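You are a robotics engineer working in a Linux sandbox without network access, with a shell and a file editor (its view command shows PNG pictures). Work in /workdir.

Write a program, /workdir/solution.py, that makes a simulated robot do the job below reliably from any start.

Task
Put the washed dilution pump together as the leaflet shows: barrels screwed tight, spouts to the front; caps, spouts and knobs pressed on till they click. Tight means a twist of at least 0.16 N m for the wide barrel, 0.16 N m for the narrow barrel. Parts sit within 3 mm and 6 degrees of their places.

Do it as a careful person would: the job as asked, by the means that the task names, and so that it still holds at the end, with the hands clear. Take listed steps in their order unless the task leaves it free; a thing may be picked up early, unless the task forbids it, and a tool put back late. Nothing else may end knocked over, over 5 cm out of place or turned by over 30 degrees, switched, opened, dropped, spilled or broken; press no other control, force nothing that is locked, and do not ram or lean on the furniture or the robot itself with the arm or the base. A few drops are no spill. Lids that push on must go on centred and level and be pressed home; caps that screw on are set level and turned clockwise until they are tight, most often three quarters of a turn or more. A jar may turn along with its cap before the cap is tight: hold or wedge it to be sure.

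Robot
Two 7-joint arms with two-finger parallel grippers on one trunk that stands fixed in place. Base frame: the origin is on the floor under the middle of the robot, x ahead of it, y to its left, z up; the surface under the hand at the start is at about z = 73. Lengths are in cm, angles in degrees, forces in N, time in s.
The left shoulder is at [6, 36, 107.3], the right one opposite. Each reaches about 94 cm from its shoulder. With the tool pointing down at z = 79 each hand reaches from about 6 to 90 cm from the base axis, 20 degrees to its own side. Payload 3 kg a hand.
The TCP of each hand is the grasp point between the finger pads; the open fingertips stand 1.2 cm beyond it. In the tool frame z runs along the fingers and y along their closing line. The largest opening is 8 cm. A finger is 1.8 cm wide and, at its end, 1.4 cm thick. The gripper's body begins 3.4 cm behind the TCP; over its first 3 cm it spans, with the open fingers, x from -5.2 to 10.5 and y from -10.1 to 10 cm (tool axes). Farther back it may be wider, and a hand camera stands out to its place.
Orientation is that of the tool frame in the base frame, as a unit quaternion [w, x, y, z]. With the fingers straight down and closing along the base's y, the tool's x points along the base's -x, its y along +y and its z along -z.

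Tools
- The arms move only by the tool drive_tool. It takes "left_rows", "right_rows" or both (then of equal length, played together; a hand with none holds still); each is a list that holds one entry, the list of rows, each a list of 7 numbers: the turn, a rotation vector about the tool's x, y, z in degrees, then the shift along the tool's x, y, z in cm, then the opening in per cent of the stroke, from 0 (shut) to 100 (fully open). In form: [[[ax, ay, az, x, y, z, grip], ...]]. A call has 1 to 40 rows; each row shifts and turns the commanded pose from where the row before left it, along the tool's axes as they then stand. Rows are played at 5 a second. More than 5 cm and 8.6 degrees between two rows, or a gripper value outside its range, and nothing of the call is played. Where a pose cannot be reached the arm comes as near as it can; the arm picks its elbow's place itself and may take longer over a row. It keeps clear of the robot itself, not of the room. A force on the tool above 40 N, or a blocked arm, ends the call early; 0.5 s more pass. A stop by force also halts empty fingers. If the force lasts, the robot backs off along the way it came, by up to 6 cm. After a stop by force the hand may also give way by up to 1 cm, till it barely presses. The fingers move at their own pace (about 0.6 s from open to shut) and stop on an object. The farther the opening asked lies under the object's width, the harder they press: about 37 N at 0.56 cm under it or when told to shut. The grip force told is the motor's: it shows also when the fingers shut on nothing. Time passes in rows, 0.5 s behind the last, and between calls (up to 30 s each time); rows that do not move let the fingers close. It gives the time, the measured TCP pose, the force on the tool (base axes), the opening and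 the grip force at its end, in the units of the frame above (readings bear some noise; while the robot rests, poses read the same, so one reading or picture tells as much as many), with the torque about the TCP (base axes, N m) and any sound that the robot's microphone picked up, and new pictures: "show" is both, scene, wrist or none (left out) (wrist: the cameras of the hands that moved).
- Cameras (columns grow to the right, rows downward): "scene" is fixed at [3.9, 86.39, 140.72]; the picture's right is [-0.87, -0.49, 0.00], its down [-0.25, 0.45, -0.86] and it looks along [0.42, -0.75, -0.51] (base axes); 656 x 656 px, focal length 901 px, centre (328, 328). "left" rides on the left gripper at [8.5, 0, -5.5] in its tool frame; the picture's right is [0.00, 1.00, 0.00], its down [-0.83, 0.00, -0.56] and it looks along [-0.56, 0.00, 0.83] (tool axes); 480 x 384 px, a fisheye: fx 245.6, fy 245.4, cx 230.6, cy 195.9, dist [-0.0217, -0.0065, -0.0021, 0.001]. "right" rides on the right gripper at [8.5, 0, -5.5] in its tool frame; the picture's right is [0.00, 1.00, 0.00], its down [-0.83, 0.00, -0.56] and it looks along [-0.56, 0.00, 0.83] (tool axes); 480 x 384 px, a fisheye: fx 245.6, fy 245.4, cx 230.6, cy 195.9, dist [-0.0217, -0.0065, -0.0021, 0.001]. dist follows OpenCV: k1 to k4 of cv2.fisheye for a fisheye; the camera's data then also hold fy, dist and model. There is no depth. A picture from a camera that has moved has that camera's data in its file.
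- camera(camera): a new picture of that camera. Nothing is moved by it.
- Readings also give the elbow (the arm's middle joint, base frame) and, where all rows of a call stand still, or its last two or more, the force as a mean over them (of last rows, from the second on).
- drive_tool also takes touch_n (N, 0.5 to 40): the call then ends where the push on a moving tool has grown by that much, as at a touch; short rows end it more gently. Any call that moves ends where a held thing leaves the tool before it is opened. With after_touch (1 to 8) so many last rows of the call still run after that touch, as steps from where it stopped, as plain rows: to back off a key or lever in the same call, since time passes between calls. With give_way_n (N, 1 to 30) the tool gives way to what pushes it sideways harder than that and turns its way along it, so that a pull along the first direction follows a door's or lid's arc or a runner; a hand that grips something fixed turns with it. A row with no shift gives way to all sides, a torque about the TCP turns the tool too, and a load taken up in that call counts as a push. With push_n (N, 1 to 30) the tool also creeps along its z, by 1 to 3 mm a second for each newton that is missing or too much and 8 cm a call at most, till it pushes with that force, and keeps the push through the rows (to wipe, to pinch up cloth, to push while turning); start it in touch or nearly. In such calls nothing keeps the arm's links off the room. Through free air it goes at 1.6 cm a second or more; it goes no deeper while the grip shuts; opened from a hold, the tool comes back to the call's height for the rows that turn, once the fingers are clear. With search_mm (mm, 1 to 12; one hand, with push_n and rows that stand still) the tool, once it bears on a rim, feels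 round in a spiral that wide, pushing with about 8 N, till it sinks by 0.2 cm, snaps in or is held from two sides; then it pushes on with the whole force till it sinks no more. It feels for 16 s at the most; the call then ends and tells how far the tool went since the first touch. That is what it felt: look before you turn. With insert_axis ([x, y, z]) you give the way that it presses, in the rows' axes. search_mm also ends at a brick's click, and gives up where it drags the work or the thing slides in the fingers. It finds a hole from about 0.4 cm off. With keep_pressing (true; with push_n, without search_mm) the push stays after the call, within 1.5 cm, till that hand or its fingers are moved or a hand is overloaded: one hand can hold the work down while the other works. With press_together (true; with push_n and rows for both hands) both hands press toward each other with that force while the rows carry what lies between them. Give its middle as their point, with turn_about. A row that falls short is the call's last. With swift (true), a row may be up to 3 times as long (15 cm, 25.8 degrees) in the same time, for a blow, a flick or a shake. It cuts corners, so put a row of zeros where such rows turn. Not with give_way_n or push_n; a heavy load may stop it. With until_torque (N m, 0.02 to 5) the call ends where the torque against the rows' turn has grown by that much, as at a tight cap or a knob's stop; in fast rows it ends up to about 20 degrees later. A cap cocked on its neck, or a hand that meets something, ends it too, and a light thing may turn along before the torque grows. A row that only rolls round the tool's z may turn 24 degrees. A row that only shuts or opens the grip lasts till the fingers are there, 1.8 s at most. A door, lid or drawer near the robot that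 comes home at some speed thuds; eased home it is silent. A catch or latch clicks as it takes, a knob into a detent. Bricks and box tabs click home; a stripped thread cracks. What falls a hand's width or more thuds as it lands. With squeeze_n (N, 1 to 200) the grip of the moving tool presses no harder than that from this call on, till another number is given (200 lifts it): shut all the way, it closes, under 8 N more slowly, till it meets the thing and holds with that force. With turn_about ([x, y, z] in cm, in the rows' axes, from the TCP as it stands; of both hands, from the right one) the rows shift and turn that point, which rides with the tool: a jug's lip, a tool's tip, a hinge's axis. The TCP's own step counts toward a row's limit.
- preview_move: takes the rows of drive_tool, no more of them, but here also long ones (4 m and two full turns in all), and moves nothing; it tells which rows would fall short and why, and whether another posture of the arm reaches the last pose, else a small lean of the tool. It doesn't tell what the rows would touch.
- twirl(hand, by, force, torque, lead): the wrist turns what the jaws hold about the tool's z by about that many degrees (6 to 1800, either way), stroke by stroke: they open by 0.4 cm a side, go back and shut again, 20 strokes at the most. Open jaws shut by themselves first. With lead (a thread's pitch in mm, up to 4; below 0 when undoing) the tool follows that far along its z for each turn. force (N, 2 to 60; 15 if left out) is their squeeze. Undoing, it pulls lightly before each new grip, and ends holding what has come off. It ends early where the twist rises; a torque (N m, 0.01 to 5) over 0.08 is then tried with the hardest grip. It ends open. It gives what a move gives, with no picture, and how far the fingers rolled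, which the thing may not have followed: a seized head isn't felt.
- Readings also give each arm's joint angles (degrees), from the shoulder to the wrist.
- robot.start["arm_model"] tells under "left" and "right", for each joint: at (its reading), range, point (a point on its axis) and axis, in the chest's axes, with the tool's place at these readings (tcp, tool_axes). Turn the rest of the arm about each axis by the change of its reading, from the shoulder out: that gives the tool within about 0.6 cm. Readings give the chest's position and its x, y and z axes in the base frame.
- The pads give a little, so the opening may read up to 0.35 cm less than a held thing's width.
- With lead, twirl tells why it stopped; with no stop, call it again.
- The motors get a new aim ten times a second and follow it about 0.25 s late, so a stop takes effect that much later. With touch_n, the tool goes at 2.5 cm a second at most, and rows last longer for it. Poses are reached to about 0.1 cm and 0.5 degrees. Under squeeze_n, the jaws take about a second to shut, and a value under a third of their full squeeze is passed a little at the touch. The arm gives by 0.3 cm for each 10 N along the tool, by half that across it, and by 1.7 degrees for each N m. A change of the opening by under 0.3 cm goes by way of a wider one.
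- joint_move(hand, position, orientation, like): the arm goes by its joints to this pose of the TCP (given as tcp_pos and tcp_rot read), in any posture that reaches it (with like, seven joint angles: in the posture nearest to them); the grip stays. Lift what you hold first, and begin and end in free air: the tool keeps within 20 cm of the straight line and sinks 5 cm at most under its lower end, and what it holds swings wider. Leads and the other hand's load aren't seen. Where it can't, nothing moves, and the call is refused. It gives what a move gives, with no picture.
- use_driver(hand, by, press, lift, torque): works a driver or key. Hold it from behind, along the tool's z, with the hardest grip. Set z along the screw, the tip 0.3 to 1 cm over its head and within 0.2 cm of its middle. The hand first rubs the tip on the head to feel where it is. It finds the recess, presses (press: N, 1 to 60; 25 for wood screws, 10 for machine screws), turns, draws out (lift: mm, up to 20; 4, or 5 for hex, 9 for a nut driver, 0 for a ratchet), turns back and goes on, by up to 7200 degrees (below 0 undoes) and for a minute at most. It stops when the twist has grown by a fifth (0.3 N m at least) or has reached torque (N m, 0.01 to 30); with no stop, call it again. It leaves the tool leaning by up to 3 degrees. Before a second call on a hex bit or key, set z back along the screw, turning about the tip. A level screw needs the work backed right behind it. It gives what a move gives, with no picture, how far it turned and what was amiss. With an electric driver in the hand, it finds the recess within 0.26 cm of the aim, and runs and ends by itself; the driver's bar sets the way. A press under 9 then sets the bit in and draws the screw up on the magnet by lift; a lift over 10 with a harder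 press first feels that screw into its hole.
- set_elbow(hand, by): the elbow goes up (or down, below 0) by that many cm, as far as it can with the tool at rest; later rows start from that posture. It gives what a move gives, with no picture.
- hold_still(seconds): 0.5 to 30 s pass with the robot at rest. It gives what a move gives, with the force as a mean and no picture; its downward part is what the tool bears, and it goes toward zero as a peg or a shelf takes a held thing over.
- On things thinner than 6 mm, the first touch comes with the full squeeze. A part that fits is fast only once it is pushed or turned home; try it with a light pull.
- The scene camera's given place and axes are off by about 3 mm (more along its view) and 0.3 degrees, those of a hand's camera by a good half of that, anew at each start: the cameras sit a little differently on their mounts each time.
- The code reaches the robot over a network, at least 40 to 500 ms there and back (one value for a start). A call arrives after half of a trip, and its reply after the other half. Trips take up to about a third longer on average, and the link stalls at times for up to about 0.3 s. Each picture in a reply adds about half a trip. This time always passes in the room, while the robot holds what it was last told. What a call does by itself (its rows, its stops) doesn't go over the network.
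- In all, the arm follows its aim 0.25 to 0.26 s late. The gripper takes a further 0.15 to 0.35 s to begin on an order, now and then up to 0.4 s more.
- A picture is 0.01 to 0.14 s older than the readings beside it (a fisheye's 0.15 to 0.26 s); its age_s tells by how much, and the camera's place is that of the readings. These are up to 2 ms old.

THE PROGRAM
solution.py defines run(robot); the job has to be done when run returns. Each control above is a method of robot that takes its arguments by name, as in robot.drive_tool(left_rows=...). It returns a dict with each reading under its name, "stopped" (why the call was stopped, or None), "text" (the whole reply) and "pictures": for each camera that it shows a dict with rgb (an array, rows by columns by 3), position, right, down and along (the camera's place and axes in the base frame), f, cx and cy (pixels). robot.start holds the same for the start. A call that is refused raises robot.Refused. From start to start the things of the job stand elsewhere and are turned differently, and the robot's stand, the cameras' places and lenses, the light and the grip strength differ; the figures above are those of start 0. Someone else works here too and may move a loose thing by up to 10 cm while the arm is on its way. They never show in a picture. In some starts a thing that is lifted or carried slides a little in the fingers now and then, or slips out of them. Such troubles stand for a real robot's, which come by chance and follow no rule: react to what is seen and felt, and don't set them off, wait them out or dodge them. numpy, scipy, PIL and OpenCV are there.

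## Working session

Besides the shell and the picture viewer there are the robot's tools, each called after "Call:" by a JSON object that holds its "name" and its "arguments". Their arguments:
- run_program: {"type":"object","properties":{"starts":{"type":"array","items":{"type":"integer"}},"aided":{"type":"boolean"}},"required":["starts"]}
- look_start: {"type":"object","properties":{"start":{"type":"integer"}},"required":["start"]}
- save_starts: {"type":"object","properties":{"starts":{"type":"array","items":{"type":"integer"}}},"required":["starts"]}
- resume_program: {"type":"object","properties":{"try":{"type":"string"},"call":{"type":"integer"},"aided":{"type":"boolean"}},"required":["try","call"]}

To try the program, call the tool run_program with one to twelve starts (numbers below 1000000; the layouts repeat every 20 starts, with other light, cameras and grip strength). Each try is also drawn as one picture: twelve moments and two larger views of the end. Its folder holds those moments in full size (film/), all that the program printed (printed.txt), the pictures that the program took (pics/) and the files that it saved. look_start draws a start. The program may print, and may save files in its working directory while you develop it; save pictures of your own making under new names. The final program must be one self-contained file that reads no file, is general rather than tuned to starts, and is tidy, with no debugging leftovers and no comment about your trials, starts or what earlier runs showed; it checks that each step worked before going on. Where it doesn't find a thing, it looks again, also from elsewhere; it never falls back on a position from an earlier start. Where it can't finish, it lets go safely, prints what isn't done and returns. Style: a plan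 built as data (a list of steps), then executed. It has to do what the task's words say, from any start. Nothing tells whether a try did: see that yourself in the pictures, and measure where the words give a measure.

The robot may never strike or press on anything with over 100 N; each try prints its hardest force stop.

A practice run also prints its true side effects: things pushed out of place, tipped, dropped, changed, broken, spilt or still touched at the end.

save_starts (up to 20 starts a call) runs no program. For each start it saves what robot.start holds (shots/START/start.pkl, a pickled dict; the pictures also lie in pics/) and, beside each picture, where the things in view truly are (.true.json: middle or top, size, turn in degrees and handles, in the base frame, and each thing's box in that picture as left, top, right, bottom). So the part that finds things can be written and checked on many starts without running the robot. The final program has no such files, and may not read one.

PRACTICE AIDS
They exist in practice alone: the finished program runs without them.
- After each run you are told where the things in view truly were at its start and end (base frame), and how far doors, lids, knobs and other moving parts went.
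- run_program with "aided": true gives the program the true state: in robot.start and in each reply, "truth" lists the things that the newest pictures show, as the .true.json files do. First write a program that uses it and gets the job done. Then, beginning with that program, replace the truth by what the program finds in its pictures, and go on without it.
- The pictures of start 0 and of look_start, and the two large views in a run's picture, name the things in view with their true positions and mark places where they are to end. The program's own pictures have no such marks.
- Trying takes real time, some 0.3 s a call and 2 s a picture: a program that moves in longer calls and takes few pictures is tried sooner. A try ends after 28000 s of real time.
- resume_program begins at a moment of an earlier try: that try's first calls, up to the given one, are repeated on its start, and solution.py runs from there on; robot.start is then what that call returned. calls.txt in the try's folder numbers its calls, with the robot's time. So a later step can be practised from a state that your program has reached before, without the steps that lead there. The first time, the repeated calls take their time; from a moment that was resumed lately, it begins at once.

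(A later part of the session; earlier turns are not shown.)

```bash
cd /workdir; cat src/h_*
```

```text
# ----------------------------------------------------------------------------- choosing grips, views and ways

LENS, GAZE = np.array([8.5, 0, -5.5]), unit([-0.56, 0, 0.83])
LINK_RADIUS = 6.5
SIDE_LIMIT = 56.0           # arms and hands stay this near to the robot's middle line
TRAVEL_ROOM = 2.5
END_ROOM = 1.1              # a swing may begin and end with this little room
APART = 14.0                # hands that pass a part come and go along their own length for this far
BACK_OFF = 2.0              # the fingers come and go along their own length for this far


def backed(tool, by=BACK_OFF):
    return tool @ pose_of(np.multiply.outer(by, -Z))


@dataclass(eq=False)
class Hold:
    """A hand's hold on a part: the tool's pose and opening for taking it, and the part's pose in the tool frame."""
    hand: Hand
    part: Part
    grip: Grip
    tool: np.ndarray
    gape: float
    inside: np.ndarray
    cost: float


class Planner:
    def __init__(self, world, hands):
        self.world, self.hands = world, hands
        self.parks = {hand: pose_of((39, -45 * hand.arm.hand, 114), turn(Z, -90 * hand.arm.hand) @ DOWN) for hand in hands}
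        self.parked = {hand: hand.arm.posture(self.parks[hand][None])[1] for hand in hands}
        self.barred = {hand: [] for hand in hands}      # places to which the hand has failed to get

    def other(self, hand):
        return self.hands[1 - self.hands.index(hand)]

    def is_parked(self, hand):
        return hand.off(self.parks[hand]) < 3

    def stray(self, hand, tools):
        """The cost of reaching over to the other arm's side, or to where this hand has failed to get."""
        cost = 0.25 * (hand.arm.hand * tools[:, 1, 3] - 6).clip(0)
        return cost + sum(12 * (length(tools[:, :2, 3] - place[:2]) < 6) for place in self.barred[hand])

    def hand_room(self, tools, opening, points):
        """Free room round the fingers and round the rest of the hand."""
        over_floor = HAND.lowest(tools) - self.world.floor(tools[:, :3, 3], 10)
        return (fingers_shape(round(opening, 1)).gaps(tools, points, TRAVEL_ROOM + 0.1),
                np.minimum(HAND.gaps(tools, points, TRAVEL_ROOM + 0.1), over_floor))

    def arm_room(self, hand, joints, points, other_parks=True):
        """Free room between the arm and the things, the table, the sides and the other arm."""
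        mine, other = hand.arm.spheres(joints), self.other(hand)
        beside = cKDTree(other.arm.spheres(self.parked[other] if other_parks else other.joints[None])[0]).query(mine)[0] - LINK_RADIUS
        within = np.minimum(SIDE_LIMIT - np.abs(mine[..., 1]), beside).min(1)
        things = cKDTree(points).query(mine[:, :-3], distance_upper_bound=15)[0]
        return np.minimum(within, np.minimum(things, mine[:, :-3, 2] - self.world.table).min(1)) - LINK_RADIUS

    def rate(self, hands, tools, opening, points):
        """For each hand, the cost of each tool pose: infinite if it is out of reach or too near to something."""
        costs = {hand: np.full(len(tools), np.inf) for hand in hands}
        if not len(tools):
            return costs
        fingers, body = self.hand_room(tools, opening, points)
        slack = np.minimum(fingers / 0.8, body / 2.5)
        free = np.flatnonzero(slack > 0.15)
        for hand in hands if len(free) else ():
            strain, joints = hand.arm.posture(tools[free])
            least = np.minimum(slack[free], self.arm_room(hand, joints, points) / 5).clip(None, 1)
            cost = strain + 10 * (1 - least) ** 2 + self.stray(hand, tools[free])
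            costs[hand][free] = np.where((least > 0.15) & (strain < 50), cost, np.inf)
        return costs

    def cheapest(self, costs, tools, opening, points, own, width):
        """The index of the cheapest tool pose that the hand can leave both with the part and without it."""
        rises = np.outer((0.7, 1.5, 2.5, 4, 6, 8, 11), Z)
        for index in np.argsort(costs)[:40]:
            if np.isfinite(costs[index]):
                back = backed(tools[index], np.linspace(0.3, 1, 3) * BACK_OFF)
                empty = self.hand_room(np.concatenate([back, shifted(back[-1], rises)]), opening, np.concatenate([points, own[index]]))
                fingers, body = np.hstack([empty, self.hand_room(shifted(tools[index], rises), width, points)])
                if fingers.min() > 0.1 and body.min() > 0.25:
                    return index
        return None

    def holds(self, part, bold=0, without=()):
        """The best way for each hand to take the part with each of its grips.

        Bold also tries other pinches, the rim of the pads, and wide open fingers of which one sweeps the part in."""
        kind, points = part.kind, self.world.obstacles([part, *without], bold)
        own = carry(part.pose, kind.shape.skin)
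        slides = (0, 0.45, -0.45) if bold and kind is not BAR_KIND else (0,)
        sweeps = (0, 1, -1) if bold and np.ptp(own[:, 2]) < 0.97 * np.ptp(own[:, 0]) + 0.3 and kind.shape.reach < 3 else (0,)
        choices = kind.grips + (pinches(kind.shape, part.pose) if bold and tilt_of(part.pose) > 30 else [])
        found = []
        for grip, sweep in itertools.product(choices, sweeps):
            gape = round(WIDEST if sweep else grip.opening, 1)
            aside = pose_of(sweep * (WIDEST - grip.opening) / 2 * Y)
            spins, slid = grid(grip.spins or kind.spins, slides).T
            spun = part.pose @ pose_of(rot=turn(Z, spins))
            tools = spun @ grip.tool @ pose_of(np.outer(slid, X))
            if tilt_of(tools).max() < 128:
                continue
            spare = np.minimum(self.world.over_floor(fingers_shape(gape), tools @ aside),
                               fingers_shape(gape).lowest(tools @ aside) - own[:, 2].min() + 0.1)
            tools = shifted(tools, np.outer((0.12 - spare).clip(0), Z))
            inside = inverse(tools) @ spun
            x, y, z = np.moveaxis(carry(inside, grip.line), -1, 0)
            bite = np.minimum(0.9 - np.abs(x), 0.95 - np.abs(z - 0.2)).max(1)
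            roll = np.abs(tools[:, 2, 1])
            fit = (tilt_of(tools) > 128) & (bite > 0.15) & (np.abs(y).max(1) < 0.25)
            fit &= roll < (0.15 if sweep else 0.43 if grip.width > 0.6 else 1)
            for miss in part.misses:
                fit &= (length(tools[:, :3, 3] - miss[:3, 3]) > 1.5) | (length(turn_vector(tools[:, :3, :3] @ miss[:3, :3].T)) > 25)
            if fit.any():
                fit[fit] = (fingers_shape(round(grip.width, 1)).gaps(tools[fit], own, 1) > -0.15) & (HAND.gaps(tools[fit], own, 1) > 0.25)
            extra = (grip.cost + 8 * (0.6 - bite).clip(0) + 8 * roll + (180 - tilt_of(tools)) / 30 + 3 * abs(sweep))[fit]
            tools, inside = tools[fit] @ aside, inside[fit]
            for hand, costs in self.rate(self.hands, tools, gape, points).items():
                best = self.cheapest(costs + extra, tools, gape, points, [own] * len(tools), grip.width)
                if best is not None:
                    cost = costs[best] + extra[best] + 2 * self.is_parked(hand)
                    found.append(Hold(hand, part, grip, tools[best], gape, inside[best], cost))
        return sorted(found, key=lambda hold: hold.cost)

    def placing(self, hold, goals, extra):
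        """The cost and the part's pose of the best goal at which the hand can let go of it."""
        points, opening = self.world.obstacles([hold.part]), hold.grip.opening
        tools = goals @ inverse(hold.inside)
        fit = (tilt_of(tools) > 70) & (self.world.over_floor(fingers_shape(round(opening, 1)), tools) > 0.1)
        costs = self.rate([hold.hand], tools[fit], opening, points)[hold.hand] + extra[fit]
        best = self.cheapest(costs, tools[fit], opening, points, carry(goals[fit], hold.part.kind.shape.skin), hold.grip.width)
        return (np.inf, None) if best is None else (costs[best], goals[fit][best])

    def seats(self, step):
        """The part's poses at the end of its way in, with what each costs."""
        lifts, spins = grid(np.arange(0, step.play + 0.01, 0.3), step.spins or step.kind.spins).T
        poses = shifted(self.world.base @ step.entered @ pose_of(rot=turn(Z, spins)), np.outer(lifts, Z))
        return poses, 3 * lifts + 0.1 * np.abs(spins) * bool(step.spins)

    def stands(self, kind, pose):
        """Poses on the bare table for a part that was found so: to come to rest more upright or, failing that, just in the open."""
        (places, room), tilt = self.world.free_spots(), tilt_of(pose)
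        awkward = 1.5 * (14 - room).clip(0) + 0.15 * length(places - pose[:3, 3]) + 0.15 * length(places - (50, 8, TABLE))
        awkward += 0.6 * np.maximum(40 - places[:, 0], places[:, 0] - 70).clip(0) + 0.5 * (np.abs(places[:, 1]) - 28).clip(0)
        awkward += 30 * (length(places[:, :2] - pose[:2, 3]) < 6)
        spots = distinct([(-awkward[k], pose_of(places[k])) for k in np.argsort(awkward)[:150] if room[k] > kind.shape.reach + 2], 8)[:3]
        rots = [(turn(Z, yaw), 0.0) for yaw in range(0, 360, 30) if kind is not SPOUT_KIND]
        across = 90 if abs(wrap(heading(pose[:3, 2]) - 90)) > 45 else 270
        for rot in turn(Z, np.arange(0, 360, 30)) @ pose[:3, :3]:
            rots.append((rot, 45 + 0.1 * abs(wrap(heading(rot[:, 2]) - across)) * (30 < tilt < 150)))
        for lean in range(8, 181, 8) if kind.spins == ROUND and tilt > 30 else ():
            rest = kind.topples_to(lean + 8)
            if rest < tilt - 20:
                rots += [(turn(Z, yaw) @ turn(Y, side * lean), rest / 6 + abs(lean - rest) / 6)
                         for side in (1, -1) for yaw in range(0, 360, 30)]
        goals = [(kind.resting(rot, spot[:3, 3] + lift * Z), cost + 5 * lift - 0.3 * worth)
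                 for worth, spot in spots for rot, cost in rots for lift in (0, 0.5)]
        return np.array([goal for goal, _ in goals]).reshape(-1, 4, 4), np.array([cost for _, cost in goals])

    def pairing(self, holds, goals, extra, enough=np.inf):
        """The hold that is best for both taking the part and letting it go at one of the goals."""
        best = enough, None
        for hold in holds:
            if hold.cost < best[0]:
                best = min(best, (hold.cost + self.placing(hold, goals, extra)[0], hold), key=lambda item: item[0])
        return best

    def takers(self, hand, part, step):
        """The holds with which the hand, if it were given the part, would best put it in its place."""
        holds = [Hold(hand, part, grip, None, grip.opening, inverse(grip.tool), grip.cost)
                 for grip in sorted(part.kind.grips, key=lambda grip: grip.cost)[:14] if tilt_of(grip.tool) > 130]
        holds = [replace(hold, cost=hold.cost + self.placing(hold, *self.seats(step))[0]) for hold in holds]
        return sorted((hold for hold in holds if np.isfinite(hold.cost)), key=lambda hold: hold.cost)

    def meeting(self, giver, between):
        """The cost and the pose of the giver's tool at which the other hand can best come to this pose in its frame."""
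        pair, inward = (giver, self.other(giver)), giver.arm.hand
        lean, aim, roll = grid(np.arange(0, 91, 15), np.arange(-15, 46, 30), np.arange(0, 360, 30)).T
        tools = pose_of((45, 0, self.world.table + 22), turn(Z, inward * (90 - aim)) @ turn(Y, -lean) @ DOWN @ turn(Z, roll))
        tools = tools[(tilt_of(tools @ between) > 80) & (inward * (tools @ between)[:, 1, 2] < 0.1)]
        if not len(tools):
            return np.inf, None
        strain = sum(hand.arm.posture(poses)[0] for hand, poses in zip(pair, (tools, tools @ between)))
        shifts = grid((-4, 4, 12), (-6, 6), (-5, 1, 8))
        tools = shifted(tools[np.argsort(strain)[:5], None], shifts).reshape(-1, 4, 4)
        costs, points, spheres = 0.2 * (tools[:, 2, 3] - tools[:, 2, 3].min()), self.world.obstacles(), []
        for hand, poses in zip(pair, (tools, tools @ between)):
            costs += sum(self.rate([hand], backed(poses, by), STROKE, points)[hand] for by in (0, APART)) / 4
            costs[np.minimum(*self.hand_room(poses, STROKE, points)) < TRAVEL_ROOM] = np.inf
            spheres.append(hand.arm.spheres(hand.arm.posture(poses)[1])[:, :-3])
        costs[length(spheres[0][:, None] - spheres[1][:, :, None]).min((1, 2)) < 2 * LINK_RADIUS + 5] = np.inf
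        return costs.min(), tools[costs.argmin()]

    def relay(self, hold, takers, enough=np.inf):
        """The cost of passing the part to the other hand, the tool's pose for giving it, and the hold of the hand that takes it."""
        giving, best, tries = whole_hand(round(hold.grip.opening, 1)).skin, (enough, None, None), 0
        giving, backs = giving[length(giving) < 16], np.array([0, 1.5, 4])[:, None]
        for taker in takers:
            if taker.cost > best[0] - 2 or tries > 2:
                break
            inside = taker.inside @ pose_of(rot=turn(Z, taker.grip.spins or taker.part.kind.spins))
            between = hold.inside @ inverse(inside)
            ways = np.concatenate([backed(between, backs), shifted(between, backs[1:, None] * Z)])
            room = whole_hand(round(taker.gape, 1)).gaps(ways.reshape(-1, 4, 4), giving, 1.5).reshape(ways.shape[:2]).min(0)
            for k in np.argsort(-room)[:2] if room.max() > 0.3 else ():
                cost, tool = self.meeting(hold.hand, between[k]) if room[k] > 0.3 else (np.inf, None)
                cost, tries = cost + taker.cost + 3 * (1.5 - room[k]), tries + 1
                if cost < best[0]:
                    best = cost, tool, replace(taker, tool=tool @ between[k], inside=inside[k])
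        return best

    def relaying(self, holds, step, enough):
        """The hold that is best for both taking the part and passing it on."""
        best, takers = (enough, None), functools.cache(lambda hand: self.takers(self.other(hand), holds[0].part, step))
        for hold in holds[:12]:
            if hold.cost < best[0] - 4:
                cost, _, taker = self.relay(hold, takers(hold.hand), best[0] - hold.cost)
                best = (hold.cost + cost, hold) if taker else best
        return best

    def choose(self, part, aims):
        """A hold on the part and the aim that it serves best. An aim is a step, or None for standing it somewhere better."""
        for bold in range(4):
            holds, best = self.holds(part, bold), (np.inf, None, None)
            for aim in aims:
                toll = aim.toll if aim else 14
                if best[0] > toll + 4:
                    if aim and aim.relayed:
                        cost, hold = self.relaying(holds, aim, best[0] - toll)
                    else:
                        cost, hold = self.pairing(holds, *(self.seats(aim) if aim else self.stands(part.kind, part.pose)), best[0] - toll)
                    best = (cost + toll, hold, aim) if hold else best
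            if best[1]:
                break
        return best[1:]

    def blocker(self, part):
        """A loose part that is in the hand's or the arm's way to this one, and can itself be taken."""
        def distance(other):
            return length(other.middle - part.middle) - 2.2 * other.kind.shape.height

        near = sorted((other for other in self.world.parts if other.pose is not None and other is not part and not other.fitted
                       and other.kind is not SPOUT_KIND and distance(other) < 12), key=distance)
        if not near or not self.holds(part, 1, near):
            return None
        for count in (1, 2, len(near)):
            for without in itertools.combinations(near[:5] if count < 3 else near, count):
                if self.holds(part, 1, without):
                    movable = next((other for other in without if self.choose(other, [None])[0]), None)
                    if movable:
                        return movable
        return None

    def viewpoint(self, hands, target, distance, earlier=(), without=(), side=None):
        """A hand and a tool pose from which its camera has the target in clear view, from a given side or a new one."""
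        yaw, pitch, away = grid(np.arange(0, 360, 30), (-15, 0, 17, 34), distance * np.array([1, 1.25, 1.6, 2])).T
        rots = turn(Z, yaw) @ DOWN @ turn(Y, pitch)
        tools = pose_of(target - (rots @ (LENS + np.outer(away, GAZE))[..., None])[..., 0], rots)
        eyes, everything = carry(tools, LENS), self.world.obstacles()
        sight = target + np.linspace(0.12, 0.8, 16)[:, None, None] * (eyes - target)
        hidden = cKDTree(self.world.obstacles(without)).query(sight, distance_upper_bound=2)[0].min(0)
        extra = 8 * (away / distance - 1) + 8 * ramp(hidden, 1.6, 0.6)
        extra += np.abs(pitch - 5) / 8 if side is None else (angle_between(eyes - target, side) - angle_between(eyes - target, side).min()) / 2
        for view in earlier:
            extra += 12 * ramp(angle_between(eyes - target, view.eye - target), 45, 10)
        extra[np.minimum(*self.hand_room(tools, STROKE, everything)) < TRAVEL_ROOM] = np.inf
        found = []
        for hand in hands:
            strain, joints = hand.arm.posture(tools)
            room = self.arm_room(hand, joints, everything)
            costs = extra + strain + self.stray(hand, tools) + 5 * ramp(room, 5, 2) + 100 * (room < 2)
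            costs += np.abs(joints - hand.joints).max(1) / 60 + 3 * self.is_parked(hand)
            found.append((costs.min(), hand, tools[costs.argmin()]))
        cost, hand, tool = min(found, key=lambda item: item[0])
        if cost > 60:
            raise Trouble("there is no place to look from")
        return hand, tool

    def travel_room(self, tools, opening, points, hold):
        room = np.minimum(*self.hand_room(tools, opening, points))
        if hold:
            shape, poses = hold.part.kind.shape, tools @ hold.inside
            over_floor = shape.lowest(poses) - self.world.floor(tools[:, :3, 3], 5)
            room = np.minimum(room, np.minimum(shape.gaps(poses, points, TRAVEL_ROOM + 0.1), over_floor))
        return room

    def crossing(self, hand, target, hold):
        """The lowest clear swing from over the hand to over the target: its tool poses, its last joints, and how far
        down from there the way is open."""
        points, opening, other = self.world.obstacles(), max(hand.opening, hand.grip * STROKE / 100), self.other(hand)
        if hold and hold.hand is other:
            held = carry(hold.inside, hold.part.kind.shape.skin)
            points, hold = np.vstack([points, carry(other.pose, np.vstack([whole_hand(STROKE).skin[::4], held]))]), None
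        rises = np.array([0, 1.5, 3, 4.5, 6, 8, 10, 13, 16, 20, 25, 30])
        tops, overs = (shifted(pose, np.outer(rises, Z)) for pose in (hand.pose, target))
        (_, starts), (strain, goals) = hand.arm.posture(tops), hand.arm.posture(overs)
        starts = starts - starts[0] + hand.joints
        first_room, last_room = (self.travel_room(poses, opening, points, hold) for poses in (tops, overs))
        pairs = itertools.product(np.flatnonzero(first_room > END_ROOM), np.flatnonzero((last_room > END_ROOM) & (strain < 50)))
        best = -np.inf, None
        for a, b in sorted(pairs, key=lambda pair: rises[pair[0]] + rises[pair[1]]):
            extent = length(tops[a, :3, 3] - overs[b, :3, 3]) + np.abs(goals[b] - starts[a]).max() / 5
            share = (1 - np.cos(np.linspace(0, np.pi, 4 + int(extent / 2)))) / 2
            joints = starts[a] + np.outer(share, goals[b] - starts[a])
            way = hand.arm.forward(joints)[0]
            way[:, :3, 3] += np.outer(1 - share, (tops[a] - way[0])[:3, 3]) + np.outer(share, (overs[b] - way[-1])[:3, 3])
            wanted = np.minimum(END_ROOM - 0.1 + 0.2 * extent * np.minimum(share, 1 - share), TRAVEL_ROOM - 0.3)
            arm_room = self.arm_room(hand, joints, points, other_parks=False)
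            spare = min((self.travel_room(way, opening, points, hold) / wanted).min() - 1, (arm_room.min() - min(1.0, arm_room[0] - 0.5)) / 3)
            if spare > best[0]:
                low = overs[min([b, *np.flatnonzero(last_room > TRAVEL_ROOM)])]
                best = spare, ([tops[a], *way[2:-2:2], overs[b]], goals[b], low)
            if spare >= 0:
                break
        if best[0] < -0.5:
            raise NoWay("there is no clear way there")
        return best[1]
```

```bash
cd /workdir; cat src/i_*
```

```text
# ----------------------------------------------------------------------------- doing the work

# For each look over the table: the cameras' x, the left one's y, the right one's y, the hands' turn and their lean.
SURVEY = ((34, 38, -8, 0, 15), (34, 14, -32, 0, 15), (56, 14, -32, 0, 15),
          (56, 38, -8, 0, 15), (78, 38, -8, 170, 25), (78, 14, -32, 170, 25))
SURVEY_HEIGHT = 105.0
TIGHT = 0.25                # N m, with a margin over what counts as tight
THREAD = 3.0                # mm a turn
ATTEMPTS = 12


class Fitter:
    """Carries out the steps of the plan, one hand at a time."""

    def __init__(self, robot, plan):
        self.link = Link(robot)
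        self.hands = self.link.hands
        self.world = World(plan)
        self.planner = Planner(self.world, self.hands)
        self.hold, self.overview, self.surveys = None, [], 0

    # ---- getting about

    def check(self, hand, reply, target=None):
        """Raises if the move lost the part, was stopped or fell short."""
        hold = self.hold
        if hold and hold.hand is hand and hand.opening < min(0.6 * hold.grip.width, hold.grip.width - 0.2):
            self.let_go()
            fall = self.world.over_floor(hold.part.kind.shape, hold.part.pose)
            self.world.put(hold.part, shifted(hold.part.pose, -fall * Z))
            hold.part.dropped, hold.part.misses = True, []
            self.withdraw(hand, 5)
            raise Trouble(f"the {hold.part.kind.name} slipped from the fingers")
        if target is not None and hand.off(target) > 1.0:
            self.planner.barred[hand].append(target[:3, 3])
            raise Trouble(f"the {hand.side} hand did not get there: {reply.get('stopped')}")

    def cross(self, hand, target):
        """Goes up, over and down."""
        way, joints, low = self.planner.crossing(hand, target, self.hold)
        if hand.off(way[0]) > 0.5:
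            self.check(hand, hand.go(way[0], pitch=3.0, rest=0))
        try:
            reply = hand.swing_to(way[-1], joints)
        except Trouble:
            reply = hand.go(*way[1:], pitch=3.0)
        self.check(hand, reply, way[-1])
        if hand.off(low) > 1.0:
            self.check(hand, hand.go(low, pitch=3.0, rest=1), low)
        if hand.off(target) > 1.0:
            self.check(hand, hand.feel(target), target)

    def move(self, hand, target):
        """Goes to the target directly or, if that way is shut, by way of the open space before the shoulder."""
        try:
            self.cross(hand, target)
        except NoWay:
            self.cross(hand, pose_of((50, -18 * hand.arm.hand, 100), DOWN))
            self.cross(hand, target)

    def park(self, hand):
        if not self.planner.is_parked(hand):
            self.move(hand, self.planner.parks[hand])

    def travel(self, hand, target):
        self.park(self.planner.other(hand))
        self.move(hand, target)

    def rise(self, hand, height):
        self.check(hand, hand.shift(height * Z, pitch=0.7))

    def withdraw(self, hand, height=1.0, **options):
        """Draws the open fingers back along their length, and goes up."""
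        back = backed(hand.pose)
        path = [hand.line(hand.pose, back, 0.7, eased=False), hand.line(back, shifted(back, height * Z), 1.2)]
        return self.link.drive({hand: np.concatenate(path)}, **options)

    # ---- looking

    def snap(self, hand):
        return self.link.views(hand.stay(show="wrist"))[0]

    def look(self, hands, target, distance, earlier=(), **options):
        hand, tool = self.planner.viewpoint(hands, target, distance, earlier, **options)
        self.travel(hand, tool)
        return self.snap(hand)

    def survey(self):
        """Looks over the whole table with both hands, from other places each time, and finds what is on it."""
        left, right = self.hands
        self.link.drive({hand: hand.path([shifted(hand.pose, max(0.1, SURVEY_HEIGHT - hand.pose[2, 3]) * Z)]) for hand in self.hands}, rest=0)
        offset = 5 * bearing(150 * self.surveys) * (self.surveys > 0)
        self.overview, self.surveys = [], self.surveys + 1
        for x, left_y, right_y, yaw, lean in SURVEY:
            paths = {}
            for hand, y, side in ((left, left_y, -1), (right, right_y, 1)):
                rot = turn(Z, side * yaw) @ DOWN @ turn(Y, lean)
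                paths[hand] = hand.path([pose_of((*((x, y, 0) + offset - rot @ LENS)[:2], SURVEY_HEIGHT), rot)])
            self.overview += self.link.views(self.link.drive(paths, show="wrist"))
        self.world.survey(self.overview)

    def park_both(self):
        for hand in sorted(self.hands, key=lambda hand: hand.arm.hand * hand.pose[1, 3]):
            self.park(hand)

    def study_base(self, hands, count):
        """Takes close views of the base, for its place and for the cameras' mounts."""
        views = []
        for hand in hands:
            own = []
            for _ in range(count):
                own.append(self.look([hand], carry(self.world.base, 5 * Z), 21, own))
            views += own
        return views

    def locate(self, part):
        """Looks closely at the place where the part was last seen, and round it, till it shows clearly or twice alike."""
        views, guess, end, before = [], part.pose, None, None
        for distance in (28, 26, 22, 20, 20) if part.dropped else (21, 19, 26, 20):
            views = views[-2:] + [self.look(self.hands, part.last_seen, distance, views, without=[part], side=end)]
            score = len(views) > 1 and self.world.recognise(part, views, 18 if part.dropped else 13, guess)
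            if score:
                sure = score > CLEAR or before is not None and length(part.middle - before) < 0.5
                guess, before, end = part.pose, part.middle, part.unseen_end(views) if end is None else None
                if sure and end is None and (max(length(view.eye - part.middle) for view in views[-2:]) < 27 or distance <= 20):
                    break
        if part.pose is None:
            self.world.mirages.append((part.kind, part.last_seen))
            part.last_seen = None
            raise Trouble(f"the {part.kind.name} is not where it was")
        part.dropped = False
        return views

    def seek(self, part):
        """Picks the next likeliest place of a lost part: from the last look over the table, or from a new one."""
        part.searches += 1
        if not part.dropped and part.searches % 3:
            self.world.assign([part.kind], Sheet(*WORK_AREA), self.overview, 0.05 if part.kind.is_ball else 0.2)
        if part.last_seen is None:
            part.dropped = False
            self.park_both()
            self.survey()
            self.park_both()
        if part.last_seen is None:
            self.world.mirages = []
            raise Trouble(f"the {part.kind.name} is nowhere to be seen")

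    def has_slid(self, view):
        """Whether the view shows that the held part has slid down or swung in the fingers; if so, notes how it sits now."""
        hold, shape = self.hold, self.hold.part.kind.shape
        before, axes, pivot = view.tool @ hold.inside, view.tool[:3, :3], view.tool[:3, 3]
        slid = [shifted(turned(before, turn(axes[:, 1], angle), pivot), -drop * Z)
                for angle in (range(-24, 25, 4) if shape.reach > 3.5 else [0]) for drop in (0, 0.4, 0.8)]
        shifts = grid((-0.15, 0, 0.15), [0], np.linspace(-0.2, 0.2, 5)) @ axes.T
        poses = [fit(shape, pose, [view], (0.15, 0.03, 0.15, 0.7, 3, 0.7), axes, (3, 2, 1.5, 1.5), pivot=pivot)
                 for pose in [before] + [pose for _, pose in scan(shape, slid, shifts, [view])[:3]]]
        scores = [match(shape, pose, [view]) for pose in poses]
        pose = poses[np.argmax(scores)]
        if max(scores) < max(scores[0] + 0.18, 0.38) or length(carry(pose, shape.hull) - carry(before, shape.hull)).max() < 0.35:
            return False
        hold.inside = inverse(view.tool) @ pose
        return True

    # ---- taking and putting

    def hover(self, hold):
        """Brings the open hand over the part and gives the view from there."""
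        hand, back = hold.hand, backed(hold.tool)
        top = carry(hold.part.pose, hold.part.kind.shape.hull)[:, 2].max()
        hand.grip = 100 * hold.gape / STROKE
        self.travel(hand, shifted(back, max(0, top + TRAVEL_ROOM + 0.2 - fingers_shape(STROKE).lowest(back)) * Z))
        return self.link.views(hand.stay(2, show="wrist"))[0]

    def grasp(self, hold, tool, height=1.0):
        hand = hold.hand
        if not hand.go(backed(tool), tool, pitch=0.5, touch_n=4).get("stopped"):
            hand.settle(tool)
        if hand.off(tool) < 0.5:
            hand.open_to(0)
        if hand.off(tool) > 0.5 or not -0.45 < hand.opening - hold.grip.width < 0.3:
            hand.open_to(hold.gape)
            self.withdraw(hand, height)
            raise Trouble(f"the fingers did not get the {hold.part.kind.name}")
        hold.inside = shifted(hold.inside, (tool[:3, 3] - hand.pose[:3, 3]) @ tool[:3, :3] * (1, 0, 1))
        self.hold, hold.part.pose = hold, None

    def take(self, hold, views):
        part, shape = hold.part, hold.part.kind.shape
        part.misses.append(hold.tool)
        view = self.hover(hold)
        pose = fit(shape, part.pose, views + [view], (0.3, 0.3, 0.3, 3, 3, 3), windows=(4, 3, 2, 1.5))
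        if part.kind.proof(pose, [view]) < 0.15:
            part.misses.pop()
            raise Trouble(f"the {part.kind.name} has been moved")
        self.grasp(hold, shifted(hold.tool, (carry(pose, shape.middle) - part.middle) * (1, 1, 0)))
        self.rise(hold.hand, 3)

    def pass_on(self, step):
        """Gives the held part to the other hand, which grips it as the step needs."""
        giver, hand = self.hold, self.planner.other(self.hold.hand)
        takers = self.planner.takers(hand, giver.part, step)
        for _ in range(3):
            _, tool, taker = self.planner.relay(giver, takers)
            if taker is None:
                raise Trouble(f"the {step.kind.name} can't be passed on as it is held")
            self.travel(giver.hand, tool)
            views = [self.snap(giver.hand)]
            self.check(giver.hand, {})
            if not self.has_slid(views[0]):
                break
        pose, hand.grip = giver.hand.pose @ giver.inside, 100 * taker.gape / STROKE
        self.cross(hand, backed(pose @ inverse(taker.inside), APART))
        try:
            views += self.link.views(hand.go(backed(pose @ inverse(taker.inside), 6), pitch=1.5, show="wrist"))
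            pose = fit(step.kind.shape, pose, views, (0.15, 0.15, 0.15, 2, 2, 2), windows=(4, 3, 2, 1.5))
            self.grasp(taker, pose @ inverse(taker.inside), height=0)
            giver.hand.open_to(giver.grip.opening, rows=2)
        finally:
            empty = self.planner.other(self.hold.hand)
            empty.go(backed(empty.pose, 3), pitch=0.7, rest=0)
            empty.go(backed(empty.pose, APART - 3), pitch=2.0)
            self.check(self.hold.hand, {})

    def let_go(self):
        hold, self.hold = self.hold, None
        hold.hand.open_to(hold.grip.opening, rows=2)
        self.world.put(hold.part, hold.hand.pose @ hold.inside)

    def approach(self, goals_of, headroom):
        """Brings the held part over the best of some goals, checks it there by eye, and gives the tool's pose at the goal."""
        hold = self.hold
        for _ in range(3):
            _, goal = self.planner.placing(hold, *goals_of())
            if goal is None:
                break
            self.travel(hold.hand, shifted(goal, (headroom(goal) + TRAVEL_ROOM + 0.3) * Z) @ inverse(hold.inside))
            view = self.snap(hold.hand)
            self.check(hold.hand, {})
            if not self.has_slid(view):
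                return goal, view
        raise Trouble(f"the {hold.part.kind.name} can't be put there as it is held")

    def stand_down(self, or_back=False):
        """Puts the held part on a free spot of the table, as upright as the hold allows, or back where it was."""
        hold = self.hold
        origin = hold.tool @ hold.inside
        goals, costs = self.planner.stands(hold.part.kind, origin)
        if or_back:
            goals, costs = np.concatenate([goals, origin[None]]), np.append(costs, 10)
        goal, _ = self.approach(lambda: (goals, costs), lambda goal: 0)
        self.check(hold.hand, hold.hand.feel(shifted(goal, -0.15 * Z) @ inverse(hold.inside), pitch=0.3, touch=3))
        self.leave()

    def leave(self):
        """Lets go of a part that is to be taken again."""
        hold = self.hold
        self.let_go()
        hold.part.misses = []
        self.withdraw(hold.hand, 2)

    def sink(self, step, tool):
        """Lowers the part into its place, feeling for the way in wherever it is held up. Tells whether it is in."""
        hand = self.hold.hand
        above = shifted(tool, max(0, step.mouth + 0.4 - step.entry) * Z)
        if not hand.feel(above).get("stopped"):
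            hand.settle(above)
        for _ in range(4):
            deepest = shifted(hand.pose, (tool[2, 3] - step.overtravel - hand.pose[2, 3]) * Z)
            reply = hand.feel(deepest, pitch=0.3, touch=3)
            self.check(hand, reply)
            left = hand.pose[2, 3] - tool[2, 3]
            if self.link.clicked or left < 0.45 and step.finish != "screw":
                return True
            self.check(hand, hand.push_down(8, rows=3, search_mm=4))
            sunk = left - (hand.pose[2, 3] - tool[2, 3])
            if left - sunk < 0.45 or sunk < 0.15:
                return self.link.clicked or -0.45 - step.play < left - sunk < 0.45
        return False

    def press(self, hand):
        """Presses the held part on till it clicks."""
        for force in (12, 20, 30):
            if not self.link.clicked:
                self.check(hand, hand.push_down(force))
        return self.link.clicked

    def insert(self, step):
        hand = self.hold.hand
        for _ in range(3):
            base = self.world.base
            goal, view = self.approach(lambda: self.planner.seats(step), lambda goal: max(0, step.mouth - step.entry))
            if not self.world.follow_base([view]):
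                self.refind_base(hand)
                continue
            tool = self.world.base @ inverse(base) @ goal @ inverse(self.hold.inside)
            self.link.clicked = False
            if self.sink(step, tool) and (step.finish != "click" or self.press(hand)):
                return
            self.rise(hand, max(0, tool[2, 3] + step.mouth - step.entry - hand.pose[2, 3]) + 1)
        raise Trouble(f"the {step.kind.name} would not go in")

    def refind_base(self, hand):
        views = []
        for _ in range(3):
            views.append(self.look([hand], carry(self.world.base, 5 * Z), 34, views))
        if not self.world.follow_base(views):
            self.world.find_base(views)

    def screw(self, step):
        hold, hand = self.hold, self.hold.hand
        barrel = self.world.base @ step.entered
        along = inverse(hand.pose) @ barrel
        if length(along[:2, 3]) > 0.2 or tilt_of(along) < 178:
            self.let_go()
            hold.part.pose = barrel
            upright = [h for h in self.planner.holds(hold.part) if h.hand is hand and tilt_of(h.inside) > 179 and h.inside[2, 3] > 5]
            if not upright:
                raise Trouble(f"the {step.kind.name} can't be gripped from above")
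            self.withdraw(hand)
            self.hover(upright[0])
            self.grasp(upright[0], upright[0].tool)
        hand.push_down(5, rows=3)
        self.hold, hold.part.pose, rolled = None, barrel, 0.0
        for _ in range(2):
            reply = self.link.call("twirl", hand=hand.side, by=1300, force=30, torque=TIGHT, lead=THREAD)
            rolled += float(reply.get("fingers rolled") or 0)
            hand.grip = 100 * hand.opening / STROKE
            if "rose to the torque" in reply["text"]:
                if rolled > 700:
                    return
                self.link.call("twirl", hand=hand.side, by=-rolled - 90, force=30, lead=-THREAD)
                hand.open_to(hold.grip.opening)
                break
        raise Trouble(f"the {step.kind.name} did not come tight")

    def inspect(self, step, hand):
        """Draws back from the part and checks by eye that it sits in its place; if in doubt, from elsewhere too."""
        views = self.link.views(self.withdraw(hand, 5, show="wrist"))
        self.world.follow_base(views)
        if not step.kind.is_ball and self.world.seated(step, views[0]):
            return True
        views = []
        for _ in range(2):
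            views.append(self.look([hand], carry(self.world.base @ step.home, 2 * Z), 19, views, side=Z if step.kind.is_ball else None))
            self.world.follow_base(views[-1:])
            if self.world.seated(step, views[-1]):
                return True
        return False

    # ---- one step

    def make_room(self, part):
        other = self.planner.blocker(part)
        if other is None:
            part.misses = []
            raise Trouble(f"there is no room to take the {part.kind.name}")
        views = self.locate(other)
        hold, _ = self.planner.choose(other, [None])
        if hold:
            self.take(hold, views)
            self.stand_down()

    def attempt(self, step, part):
        """Brings the part into its place, or at least nearer to that. Tells whether it is there."""
        if part.last_seen is None:
            self.seek(part)
        views = self.locate(part)
        if step.finish == "rest" and self.world.is_home(step, part):
            return True
        hold, aim = self.planner.choose(part, [*step.ways, None])
        if hold is None:
            self.make_room(part)
            return False
        self.take(hold, views)
        if aim is None:
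            self.stand_down()
            return False
        if aim.relayed:
            self.pass_on(step)
            aim = step
        self.insert(aim)
        if aim is not step:
            self.leave()
            return False
        hand = self.hold.hand
        if step.finish == "screw":
            self.screw(step)
        else:
            self.let_go()
        if not self.inspect(step, hand):
            raise Trouble(f"the {part.kind.name} does not sit in its place")
        return True

    def free_hand(self):
        """Puts down what is held: in a good place if there is a way to one, else gently on what lies below."""
        try:
            if self.hold:
                self.stand_down(or_back=True)
        except Trouble as trouble:
            print(f"  {trouble}")
        if self.hold:
            hand, self.hold.part.dropped = self.hold.hand, True
            hand.feel(shifted(hand.pose, (self.world.table - hand.pose[2, 3]) * Z), touch=3)
            self.leave()

    def carry_out(self, step):
        for _ in range(ATTEMPTS):
            loose = [part for part in self.world.parts if part.kind is step.kind and not part.fitted]
            part = min(loose, key=lambda part: (part.last_seen is None, len(part.misses)))
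            try:
                if self.attempt(step, part):
                    part.pose, part.fitted = self.world.base @ step.home, True
                    return True
            except Trouble as trouble:
                print(f"  {trouble}")
                self.free_hand()
        return False

    def prepare(self):
        for last in (False, False, True):
            try:
                self.survey()
                break
            except Trouble:
                if last:
                    raise
        self.park_both()
        self.world.calibrate(self.overview + self.study_base(self.hands[::-1], 3))
```

```bash
cd /workdir; cat src/j_*; cat dev/hooks.py; cat dev/lg.sh
```

```text
# ----------------------------------------------------------------------------- the plan

@dataclass(frozen=True)
class Step:
    """One part's way into the pump. Heights are those of its foot over the table."""
    kind: Kind
    place: tuple            # x and y in the base's frame
    mouth: float            # where it first meets the pump
    entry: float            # how far down the hand takes it
    seat: float             # where it ends
    finish: str = "rest"    # rest, screw or click
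    play: float = 0.0       # how much higher it may be let go
    yaw: float = 0.0
    clearness: float = 0.3  # how well a picture must bear out that it is in place
    spins: tuple = ()       # the turns at which it may go in, if not those of its kind
    relayed: bool = False   # whether one hand fetches the part and the other puts it in
    toll: float = 0.0       # the cost of a detour

    @property
    def entered(self):
        return pose_of((*self.place, self.entry), turn(Z, self.yaw))

    @property
    def home(self):
        return pose_of((*self.place, self.seat), turn(Z, self.yaw))

    @property
    def overtravel(self):
        return 0.0 if self.play else 0.35

    @property
    def ways(self):
        """The step itself and its detours. A spout can't stand by itself; to be gripped anew, it is stood loosely in its hole."""
        loosely = replace(self, entry=self.entry + 0.4, finish="rest", play=0.01, spins=tuple(range(-105, 106, 15)), toll=14)
        return [self] + [replace(self, relayed=True, toll=5)] * (self.kind.shape.reach > 1.7) + [loosely] * (self.kind is SPOUT_KIND)


WIDE, NARROW = (1.7, 4.5), (1.7, -4.5)

PLAN = [
    Step(LARGE_BALL, WIDE, mouth=6.2, entry=6.0, seat=3.0, play=0.9),
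    Step(SMALL_BALL, NARROW, mouth=6.2, entry=6.3, seat=3.6, play=0.9),
    Step(BLUE_CAGE, WIDE, mouth=6.2, entry=5.0, seat=5.0, play=0.6),
    Step(ORANGE_CAGE, NARROW, mouth=6.2, entry=5.0, seat=5.0, play=0.6),
    Step(WIDE_BARREL, WIDE, mouth=7.7, entry=5.9, seat=5.0, finish="screw"),
    Step(NARROW_BARREL, NARROW, mouth=7.7, entry=5.9, seat=5.0, finish="screw"),
    Step(WIDE_PLUNGER, WIDE, mouth=13.5, entry=7.8, seat=7.7, play=1.2, clearness=0.1),
    Step(NARROW_PLUNGER, NARROW, mouth=13.5, entry=7.8, seat=7.7, play=1.2, clearness=0.1),
    Step(BLUE_CAP, WIDE, mouth=17.05, entry=12.7, seat=12.7, finish="click"),
    Step(ORANGE_CAP, NARROW, mouth=17.05, entry=12.7, seat=12.7, finish="click"),
    Step(SPOUT_KIND, (-3.7, 4.5), mouth=5.0, entry=3.85, seat=3.85, finish="click", yaw=180),
    Step(SPOUT_KIND, (-3.7, -4.5), mouth=5.0, entry=3.85, seat=3.85, finish="click", yaw=180),
    Step(BAR_KIND, (1.7, 0.0), mouth=17.05, entry=15.2, seat=15.2, yaw=90),
    Step(KNOB_KIND, WIDE, mouth=17.05, entry=16.0, seat=16.0, finish="click"),
    Step(KNOB_KIND, NARROW, mouth=17.05, entry=16.0, seat=16.0, finish="click"),
]


def run(robot):
    fitter, left = Fitter(robot, PLAN), list(PLAN)
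    try:
        fitter.prepare()
        while left and fitter.carry_out(left[0]):
            print(f"{left.pop(0).kind.name}: in place")
        fitter.park_both()
    except Trouble as trouble:
        print(trouble)
    print("not done: " + ", ".join(step.kind.name for step in left) if left else "the pump is put together")
# development hooks: logging against the truth
NAMES={'large ball':'large valve ball','small ball':'small valve ball','blue cage':'blue valve cage','orange cage':'orange valve cage','blue cap':'blue barrel cap','orange cap':'orange barrel cap','knob':'red knob'}
import traceback, resource, builtins
def dev_run(robot, stop=None, go=None):
    spy=Spy(robot); say=spy.say; log=open('log.txt','w',buffering=1); records=[]
    def out(*a,**k):
        if k: return builtins.print(*a,**k)
        s=' '.join(str(x) for x in a); builtins.print(f"[{spy.n} t{spy.last['clock']:.0f}]",s,file=log); say(s)
    globals()['print']=out
    def err(kind,pose):
        r=spy.shots[-1]; mid=carry(pose,kind.shape.middle)
        c=[t for t in r.get('truth') or [] if t['name']==NAMES.get(kind.name,kind.name)]
        if not c: return f'at {mid} tilt {tilt_of(pose):.0f}'
        t=min(c,key=lambda t:length(t['centre']-mid)); return f"at {mid} err {mid-t['centre']} tilt {tilt_of(pose):.0f}/{t['tilt']}"
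    def idx(views): return [v.shot for v in views]
    def wrap_(cls,name,after):
        f=getattr(cls,name)
        def g(self,*a,**k):
            t=time.process_time(); r=f(self,*a,**k); after(self,r,time.process_time()-t,*a,**k); return r
        setattr(cls,name,g)
    def views(self,r,t,reply):
        for v in r: v.shot=(len(spy.shots)-1,[h for h in self.cameras if self.cameras[h] is v.camera][0])
    wrap_(Link,'views',views)
    def rec(self,r,t,part,vs,span,guess=None):
        records.append(('recognise',part.kind.name,idx(vs),span,part.last_seen,part.pose))
        out('  recognise',part.kind.name,span,f'{t:.1f}s',idx(vs),(err(part.kind,part.pose),round(float(r),2)) if r else 'NO')
    wrap_(World,'recognise',rec)
    def parts(self,r,t,vs):
        out(f'  survey {t:.0f}s base',self.base[:3,3],f'{heading(self.base[:3,0]):.1f}',len(self.clutter),'; '.join(p.kind.name+(' LOST' if p.pose is None else f' {p.middle[0]:.0f},{p.middle[1]:.0f}') for p in self.parts if not p.fitted))
    wrap_(World,'survey',parts)
    wrap_(World,'calibrate',lambda self,r,t,vs: out('  calibrate',self.base[:3,3],f'{heading(self.base[:3,0]):.2f}',*[c.mount for c in {id(v.camera):v.camera for v in vs}.values()]))
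    fb=World.follow_base
    def follow(self,vs):
        b=self.base; m=match(BASE,b,vs); r=fb(self,vs); records.append(('base',idx(vs),b,self.base))
        if self.base is not b or not r or m<.35: out(f'  base {m:.2f}->{match(BASE,self.base,vs):.2f}',r,self.base[:3,3]-b[:3,3],idx(vs))
        return r
    World.follow_base=follow
    def seated(self,r,t,step,v):
        records.append(('seated',PLAN.index(step),idx([v]),self.base)); P=self.base@step.home
        out('  seated',r,idx([v]),f'{step.kind.proof(P,[v]):.2f}',err(step.kind,P))
    wrap_(World,'seated',seated)
    me=Fitter.has_slid
    def measure(self,v):
        b=self.hold.inside; r=me(self,v); h=self.hold; k=h.part.kind; records.append(('measure',k.name,idx([v]),b,h.inside))
        out('  SLID' if r else '  in hand 0.0',idx([v]),carry(h.inside,k.shape.middle)-carry(b,k.shape.middle),np.round(turn_vector(h.inside[:3,:3]@b[:3,:3].T),1),f'{match(k.shape,v.tool@h.inside,[v]):.2f}',err(k,v.tool@h.inside)); return r
    Fitter.has_slid=measure
    wrap_(Fitter,'pass_on',lambda self,r,t,step: out('  PASSED to',self.hold.hand.side,f'pitch {180-tilt_of(self.hold.inside):.0f} opening {self.hold.hand.opening}'))
    wrap_(Planner,'choose',lambda self,r,t,part,aims: (t>4 or r[1] is not aims[0]) and out(f'  choose {t:.0f}s','none' if r[0] is None else 'stand' if r[1] is None else 'relay' if r[1].relayed else 'halt' if r[1].toll else 'direct'))
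    wrap_(Fitter,'leave',lambda self,r,t: out('  left it'))
    ta=Fitter.take
    def take(self,h,vs):
        out('  take',h.hand.side,f'cost {h.cost:.1f} tilt {180-tilt_of(h.tool):.0f} yaw {h.hand.arm.yaw(h.tool):.0f} pitch {180-tilt_of(h.inside):.0f} w {h.grip.width}',h.tool[:3,3]); return ta(self,h,vs)
    Fitter.take=take
    wrap_(Fitter,'sink',lambda self,r,t,step,tool: out('  sink',r,self.hold.hand.pose[:3,3]-tool[:3,3],f'tilt {180-tilt_of(tool):.0f}','click' if self.link.clicked else ''))
    wrap_(Planner,'holds',lambda self,r,t,*a: t>3 and out(f'  holds {t:.1f}s',len(r)))
    wrap_(Planner,'pairing',lambda self,r,t,*a: (t>3 or r[0]>12) and out(f'  pairing {t:.1f}s {r[0]:.1f}',r[1] is not None))
    wrap_(Planner,'crossing',lambda self,r,t,*a: t>2 and out(f'  crossing {t:.1f}s'))
    F=[]; init=Fitter.__init__
    def init_(self,*a): init(self,*a); F.append(self)
    Fitter.__init__=init_
    def state():
        f=F[0]; w=f.world
        return dict(leaflet=w.leaflet,base=w.base,table=w.table,mats=[m[1] for m in w.mats],clutter=w.clutter,heights=w.heights,parts=[(p.pose,p.last_seen,p.fitted,p.dropped) for p in w.parts],mounts={h:c.mount for h,c in f.link.cameras.items()},call=spy.n,grips=[h.grip for h in f.hands],shot=len(spy.shots))
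    states=[]; co=Fitter.carry_out
    def carry_out(self,step):
        states.append(state()); pickle.dump((states,records),open('states.pkl','wb'))
        if os.path.exists('/workdir/STOP') or stop is not None and PLAN.index(step)>=stop: raise Trouble('stopped for development')
        return co(self,step)
    Fitter.carry_out=carry_out
    at=Fitter.attempt
    def attempt(self,step,part):
        if os.path.exists('/workdir/STOP') or os.path.exists('STOP'): raise SystemError('stopped')
        spy.save(); return at(self,step,part)
    Fitter.attempt=attempt
    try: (go or run)(spy)
    except Exception: out(traceback.format_exc())
    if F and F[0].world.base is not None: states.append(state())
    pickle.dump((states,records),open('states.pkl','wb'))
    spy.camera(camera='scene'); spy.save(); out('cpu',round(time.process_time()),'MB',resource.getrusage(0).ru_maxrss//1000)

def survey_only(spy):
    def stop(self,views): raise Trouble('pictures only')
    World.find_base=stop
    try: Fitter(spy,PLAN).survey()
    except Trouble: pass

def inject(spy, chance, seed=0):
    """makes first takes slip"""
    rng=np.random.default_rng(seed+int(abs(spy.start['left_tcp_pos'][0]*1000+spy.start['right_tcp_pos'][1]*77))); done=set(); cross=Fitter.cross; rise=Fitter.rise; due={}
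    def drop(self,hand,path=None):
        hand.grip=100*self.hold.grip.opening/STROKE
        if path is None or len(path)==0: hand.stay(1)
        else: self.link.drive({hand:path},rest=0)
        print(f'  INJECTED {self.hold.part.kind.name} at',hand.pose[:3,3]); hand.open_to(0); self.check(hand,{})
    def rise_(self,hand,height):
        rise(self,hand,height); h=self.hold
        if h and id(h.part) not in done:
            done.add(id(h.part))
            if rng.random()<chance(h.part.kind):
                if rng.random()<.3: drop(self,hand)
                due[id(h)]=rng.random()
    def cross_(self,hand,target):
        h=self.hold
        if h and h.hand is hand and id(h) in due:
            share=due.pop(id(h)); way,_,_=self.planner.crossing(hand,target,h)
            if hand.off(way[0])>.5: hand.go(way[0],pitch=3.0,rest=0)
            path=np.concatenate([hand.line(a,b,3.0,eased=False) for a,b in zip(way,way[1:])]); k=max(0,int(share*len(path))-3)
            if k: self.link.drive({hand:path[:k]},rest=0)
            drop(self,hand,path[k:k+3])
        return cross(self,hand,target)
    Fitter.cross,Fitter.rise=cross_,rise_
def collect(spy):
    inject(spy,lambda k:1.0); F=Fitter(spy,PLAN); F.prepare(); W=F.world; drops=[]
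    order=[4,5,10,11,6,7,12,8,9,2,3,13,14,0,1]
    for k in order:
        step,part=PLAN[k],W.parts[k]
        if os.path.exists('/workdir/STOP'): break
        try:
            if part.last_seen is None: continue
            views=F.locate(part); hold,aim=F.planner.choose(part,[step,None])
            if hold is None: print('  no hold',part.kind.name); continue
            F.take(hold,views)
            F.insert(step) if aim else F.stand_down()
        except Trouble as t: print(' ',t)
        F.free_hand()
        if not part.dropped: continue
        try:
            expected=part.last_seen; views=[]; n0=len(spy.shots); got=[]
            for d in (28,26,22):
                views=views[-1:]+[F.look(F.hands,expected,d,views,without=[part])]; got.append(views[-1].shot)
            def truth():
                T=[t for r in spy.shots[n0:] for t in r.get('truth') or [] if t['name']==NAMES.get(part.kind.name,part.kind.name)]
                twins=[p.last_seen for p in W.parts if p is not part and p.kind is part.kind and p.last_seen is not None]
                T=[t for t in T if all(length(np.array(t['centre'])-m)>1.5 for m in twins)]
                return T[-1] if T else None
            if truth() is None: spy.camera(camera='scene')
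            T=truth(); near=[]
            if T is None: print('  DROP',part.kind.name,'unseen'); part.pose=None
            else:
                c=np.array(T['centre']); print('  DROP',part.kind.name,'went',c-expected,'tilt',T['tilt'],'at',c)
                R=turn(Z,T['yaw'])@turn(Y,T['tilt']); W.put(part,pose_of(c-R@part.kind.shape.middle,R))
                if length((c-expected)[:2])>3 and c[2]>70:
                    views=[]
                    for d in (22,20): views.append(F.look(F.hands,c,d,views,without=[part])); near.append(views[-1].shot)
                    T=truth()
        except Trouble as t: print(' ',t); continue
        drops.append(dict(k=k,expected=expected,views=got,near=near,truth=T,poses=[p.pose for p in W.parts],base=W.base)); pickle.dump(drops,open('drops.pkl','wb')); spy.save()

def tumble(F,part,tilt):
    P,W,kind=F.planner,F.world,part.kind; views=F.locate(part)
    places,room=W.free_spots(); aw=1.5*(12-room).clip(0)+.15*length(places-part.middle)+.6*np.maximum(42-places[:,0],places[:,0]-72).clip(0)+.5*(np.abs(places[:,1])-28).clip(0)
    spots=distinct([(-aw[k],pose_of(places[k])) for k in np.argsort(aw)[:100]],8)[:2]
    axis=X if kind is SPOUT_KIND else Y
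    if kind is SPOUT_KIND: tilt=40
    G=[(kind.resting(turn(Z,yaw)@turn(axis,s*tilt),spot[:3,3]+lift*Z),2*lift) for _,spot in spots for yaw in range(0,360,30) for s in (1,-1) for lift in (.5,2,4,6,9)]
    G=np.array([g for g,_ in G]),np.array([c for _,c in G])
    c,hold=P.pairing(P.holds(part),*G)
    if hold is None: print('  no tumble'); return
    F.take(hold,views); F.approach(lambda:G,lambda g:-2); hold.hand.open_to(6); hold.hand.open_to(0); print('  TUMBLED',kind.name); F.check(hold.hand,{})
def tumbling(spy):
    F=Fitter(spy,PLAN); F.prepare(); W=F.world; relay=int(abs(spy.start['left_tcp_pos'][0]*100))%3>0; print('relay first' if relay else 'direct first')
    if relay:
        ways=Step.ways.fget; Step.ways=property(lambda s:[replace(w,toll=-3) if w.relayed and tilt_of(cur[0].pose)>30 else w for w in ways(s)])
    failed=[]; cur=[None]; at=Fitter.attempt
    def attempt(self,step,part): cur[0]=part; return at(self,step,part)
    Fitter.attempt=attempt
    for k,need in ((4,0),(5,0),(6,4),(7,5),(8,6),(9,7),(10,0),(11,0)):
        step=PLAN[k]; part=next(p for p in W.parts if p.kind is step.kind and not p.fitted)
        if need in failed: failed.append(k); continue
        try: tumble(F,part,125 if k in (8,9) else 80)
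        except Trouble as t: print(' ',t)
        F.free_hand()
        for p in W.parts:
            if p is not part and p.kind is part.kind: p.misses=[np.eye(4)]*20
        if F.carry_out(step): print(step.kind.name,'IN PLACE')
        else: print(step.kind.name,'FAILED'); failed.append(k)
        for p in W.parts: p.misses=[]
    F.park_both()
#!/bin/bash
# the unusual lines of a run's log: dev/lg.sh 017_start5 [from-pattern]
grep -vE "calibrate|^ +File|\^|^    |in place$|recognise.* 4 .*err|in hand 0.[012]|sink True|seated True|take .* cost [0-9]\.|holds|pairing" /workdir/runs/$1/log.txt | sed 's/np.float64//g; s/  */ /g' | cut -c1-${2:-170} | awk '{k=$0; sub(/^\[[^]]*\]/,"",k); if(k!=p) print; p=k}'
```

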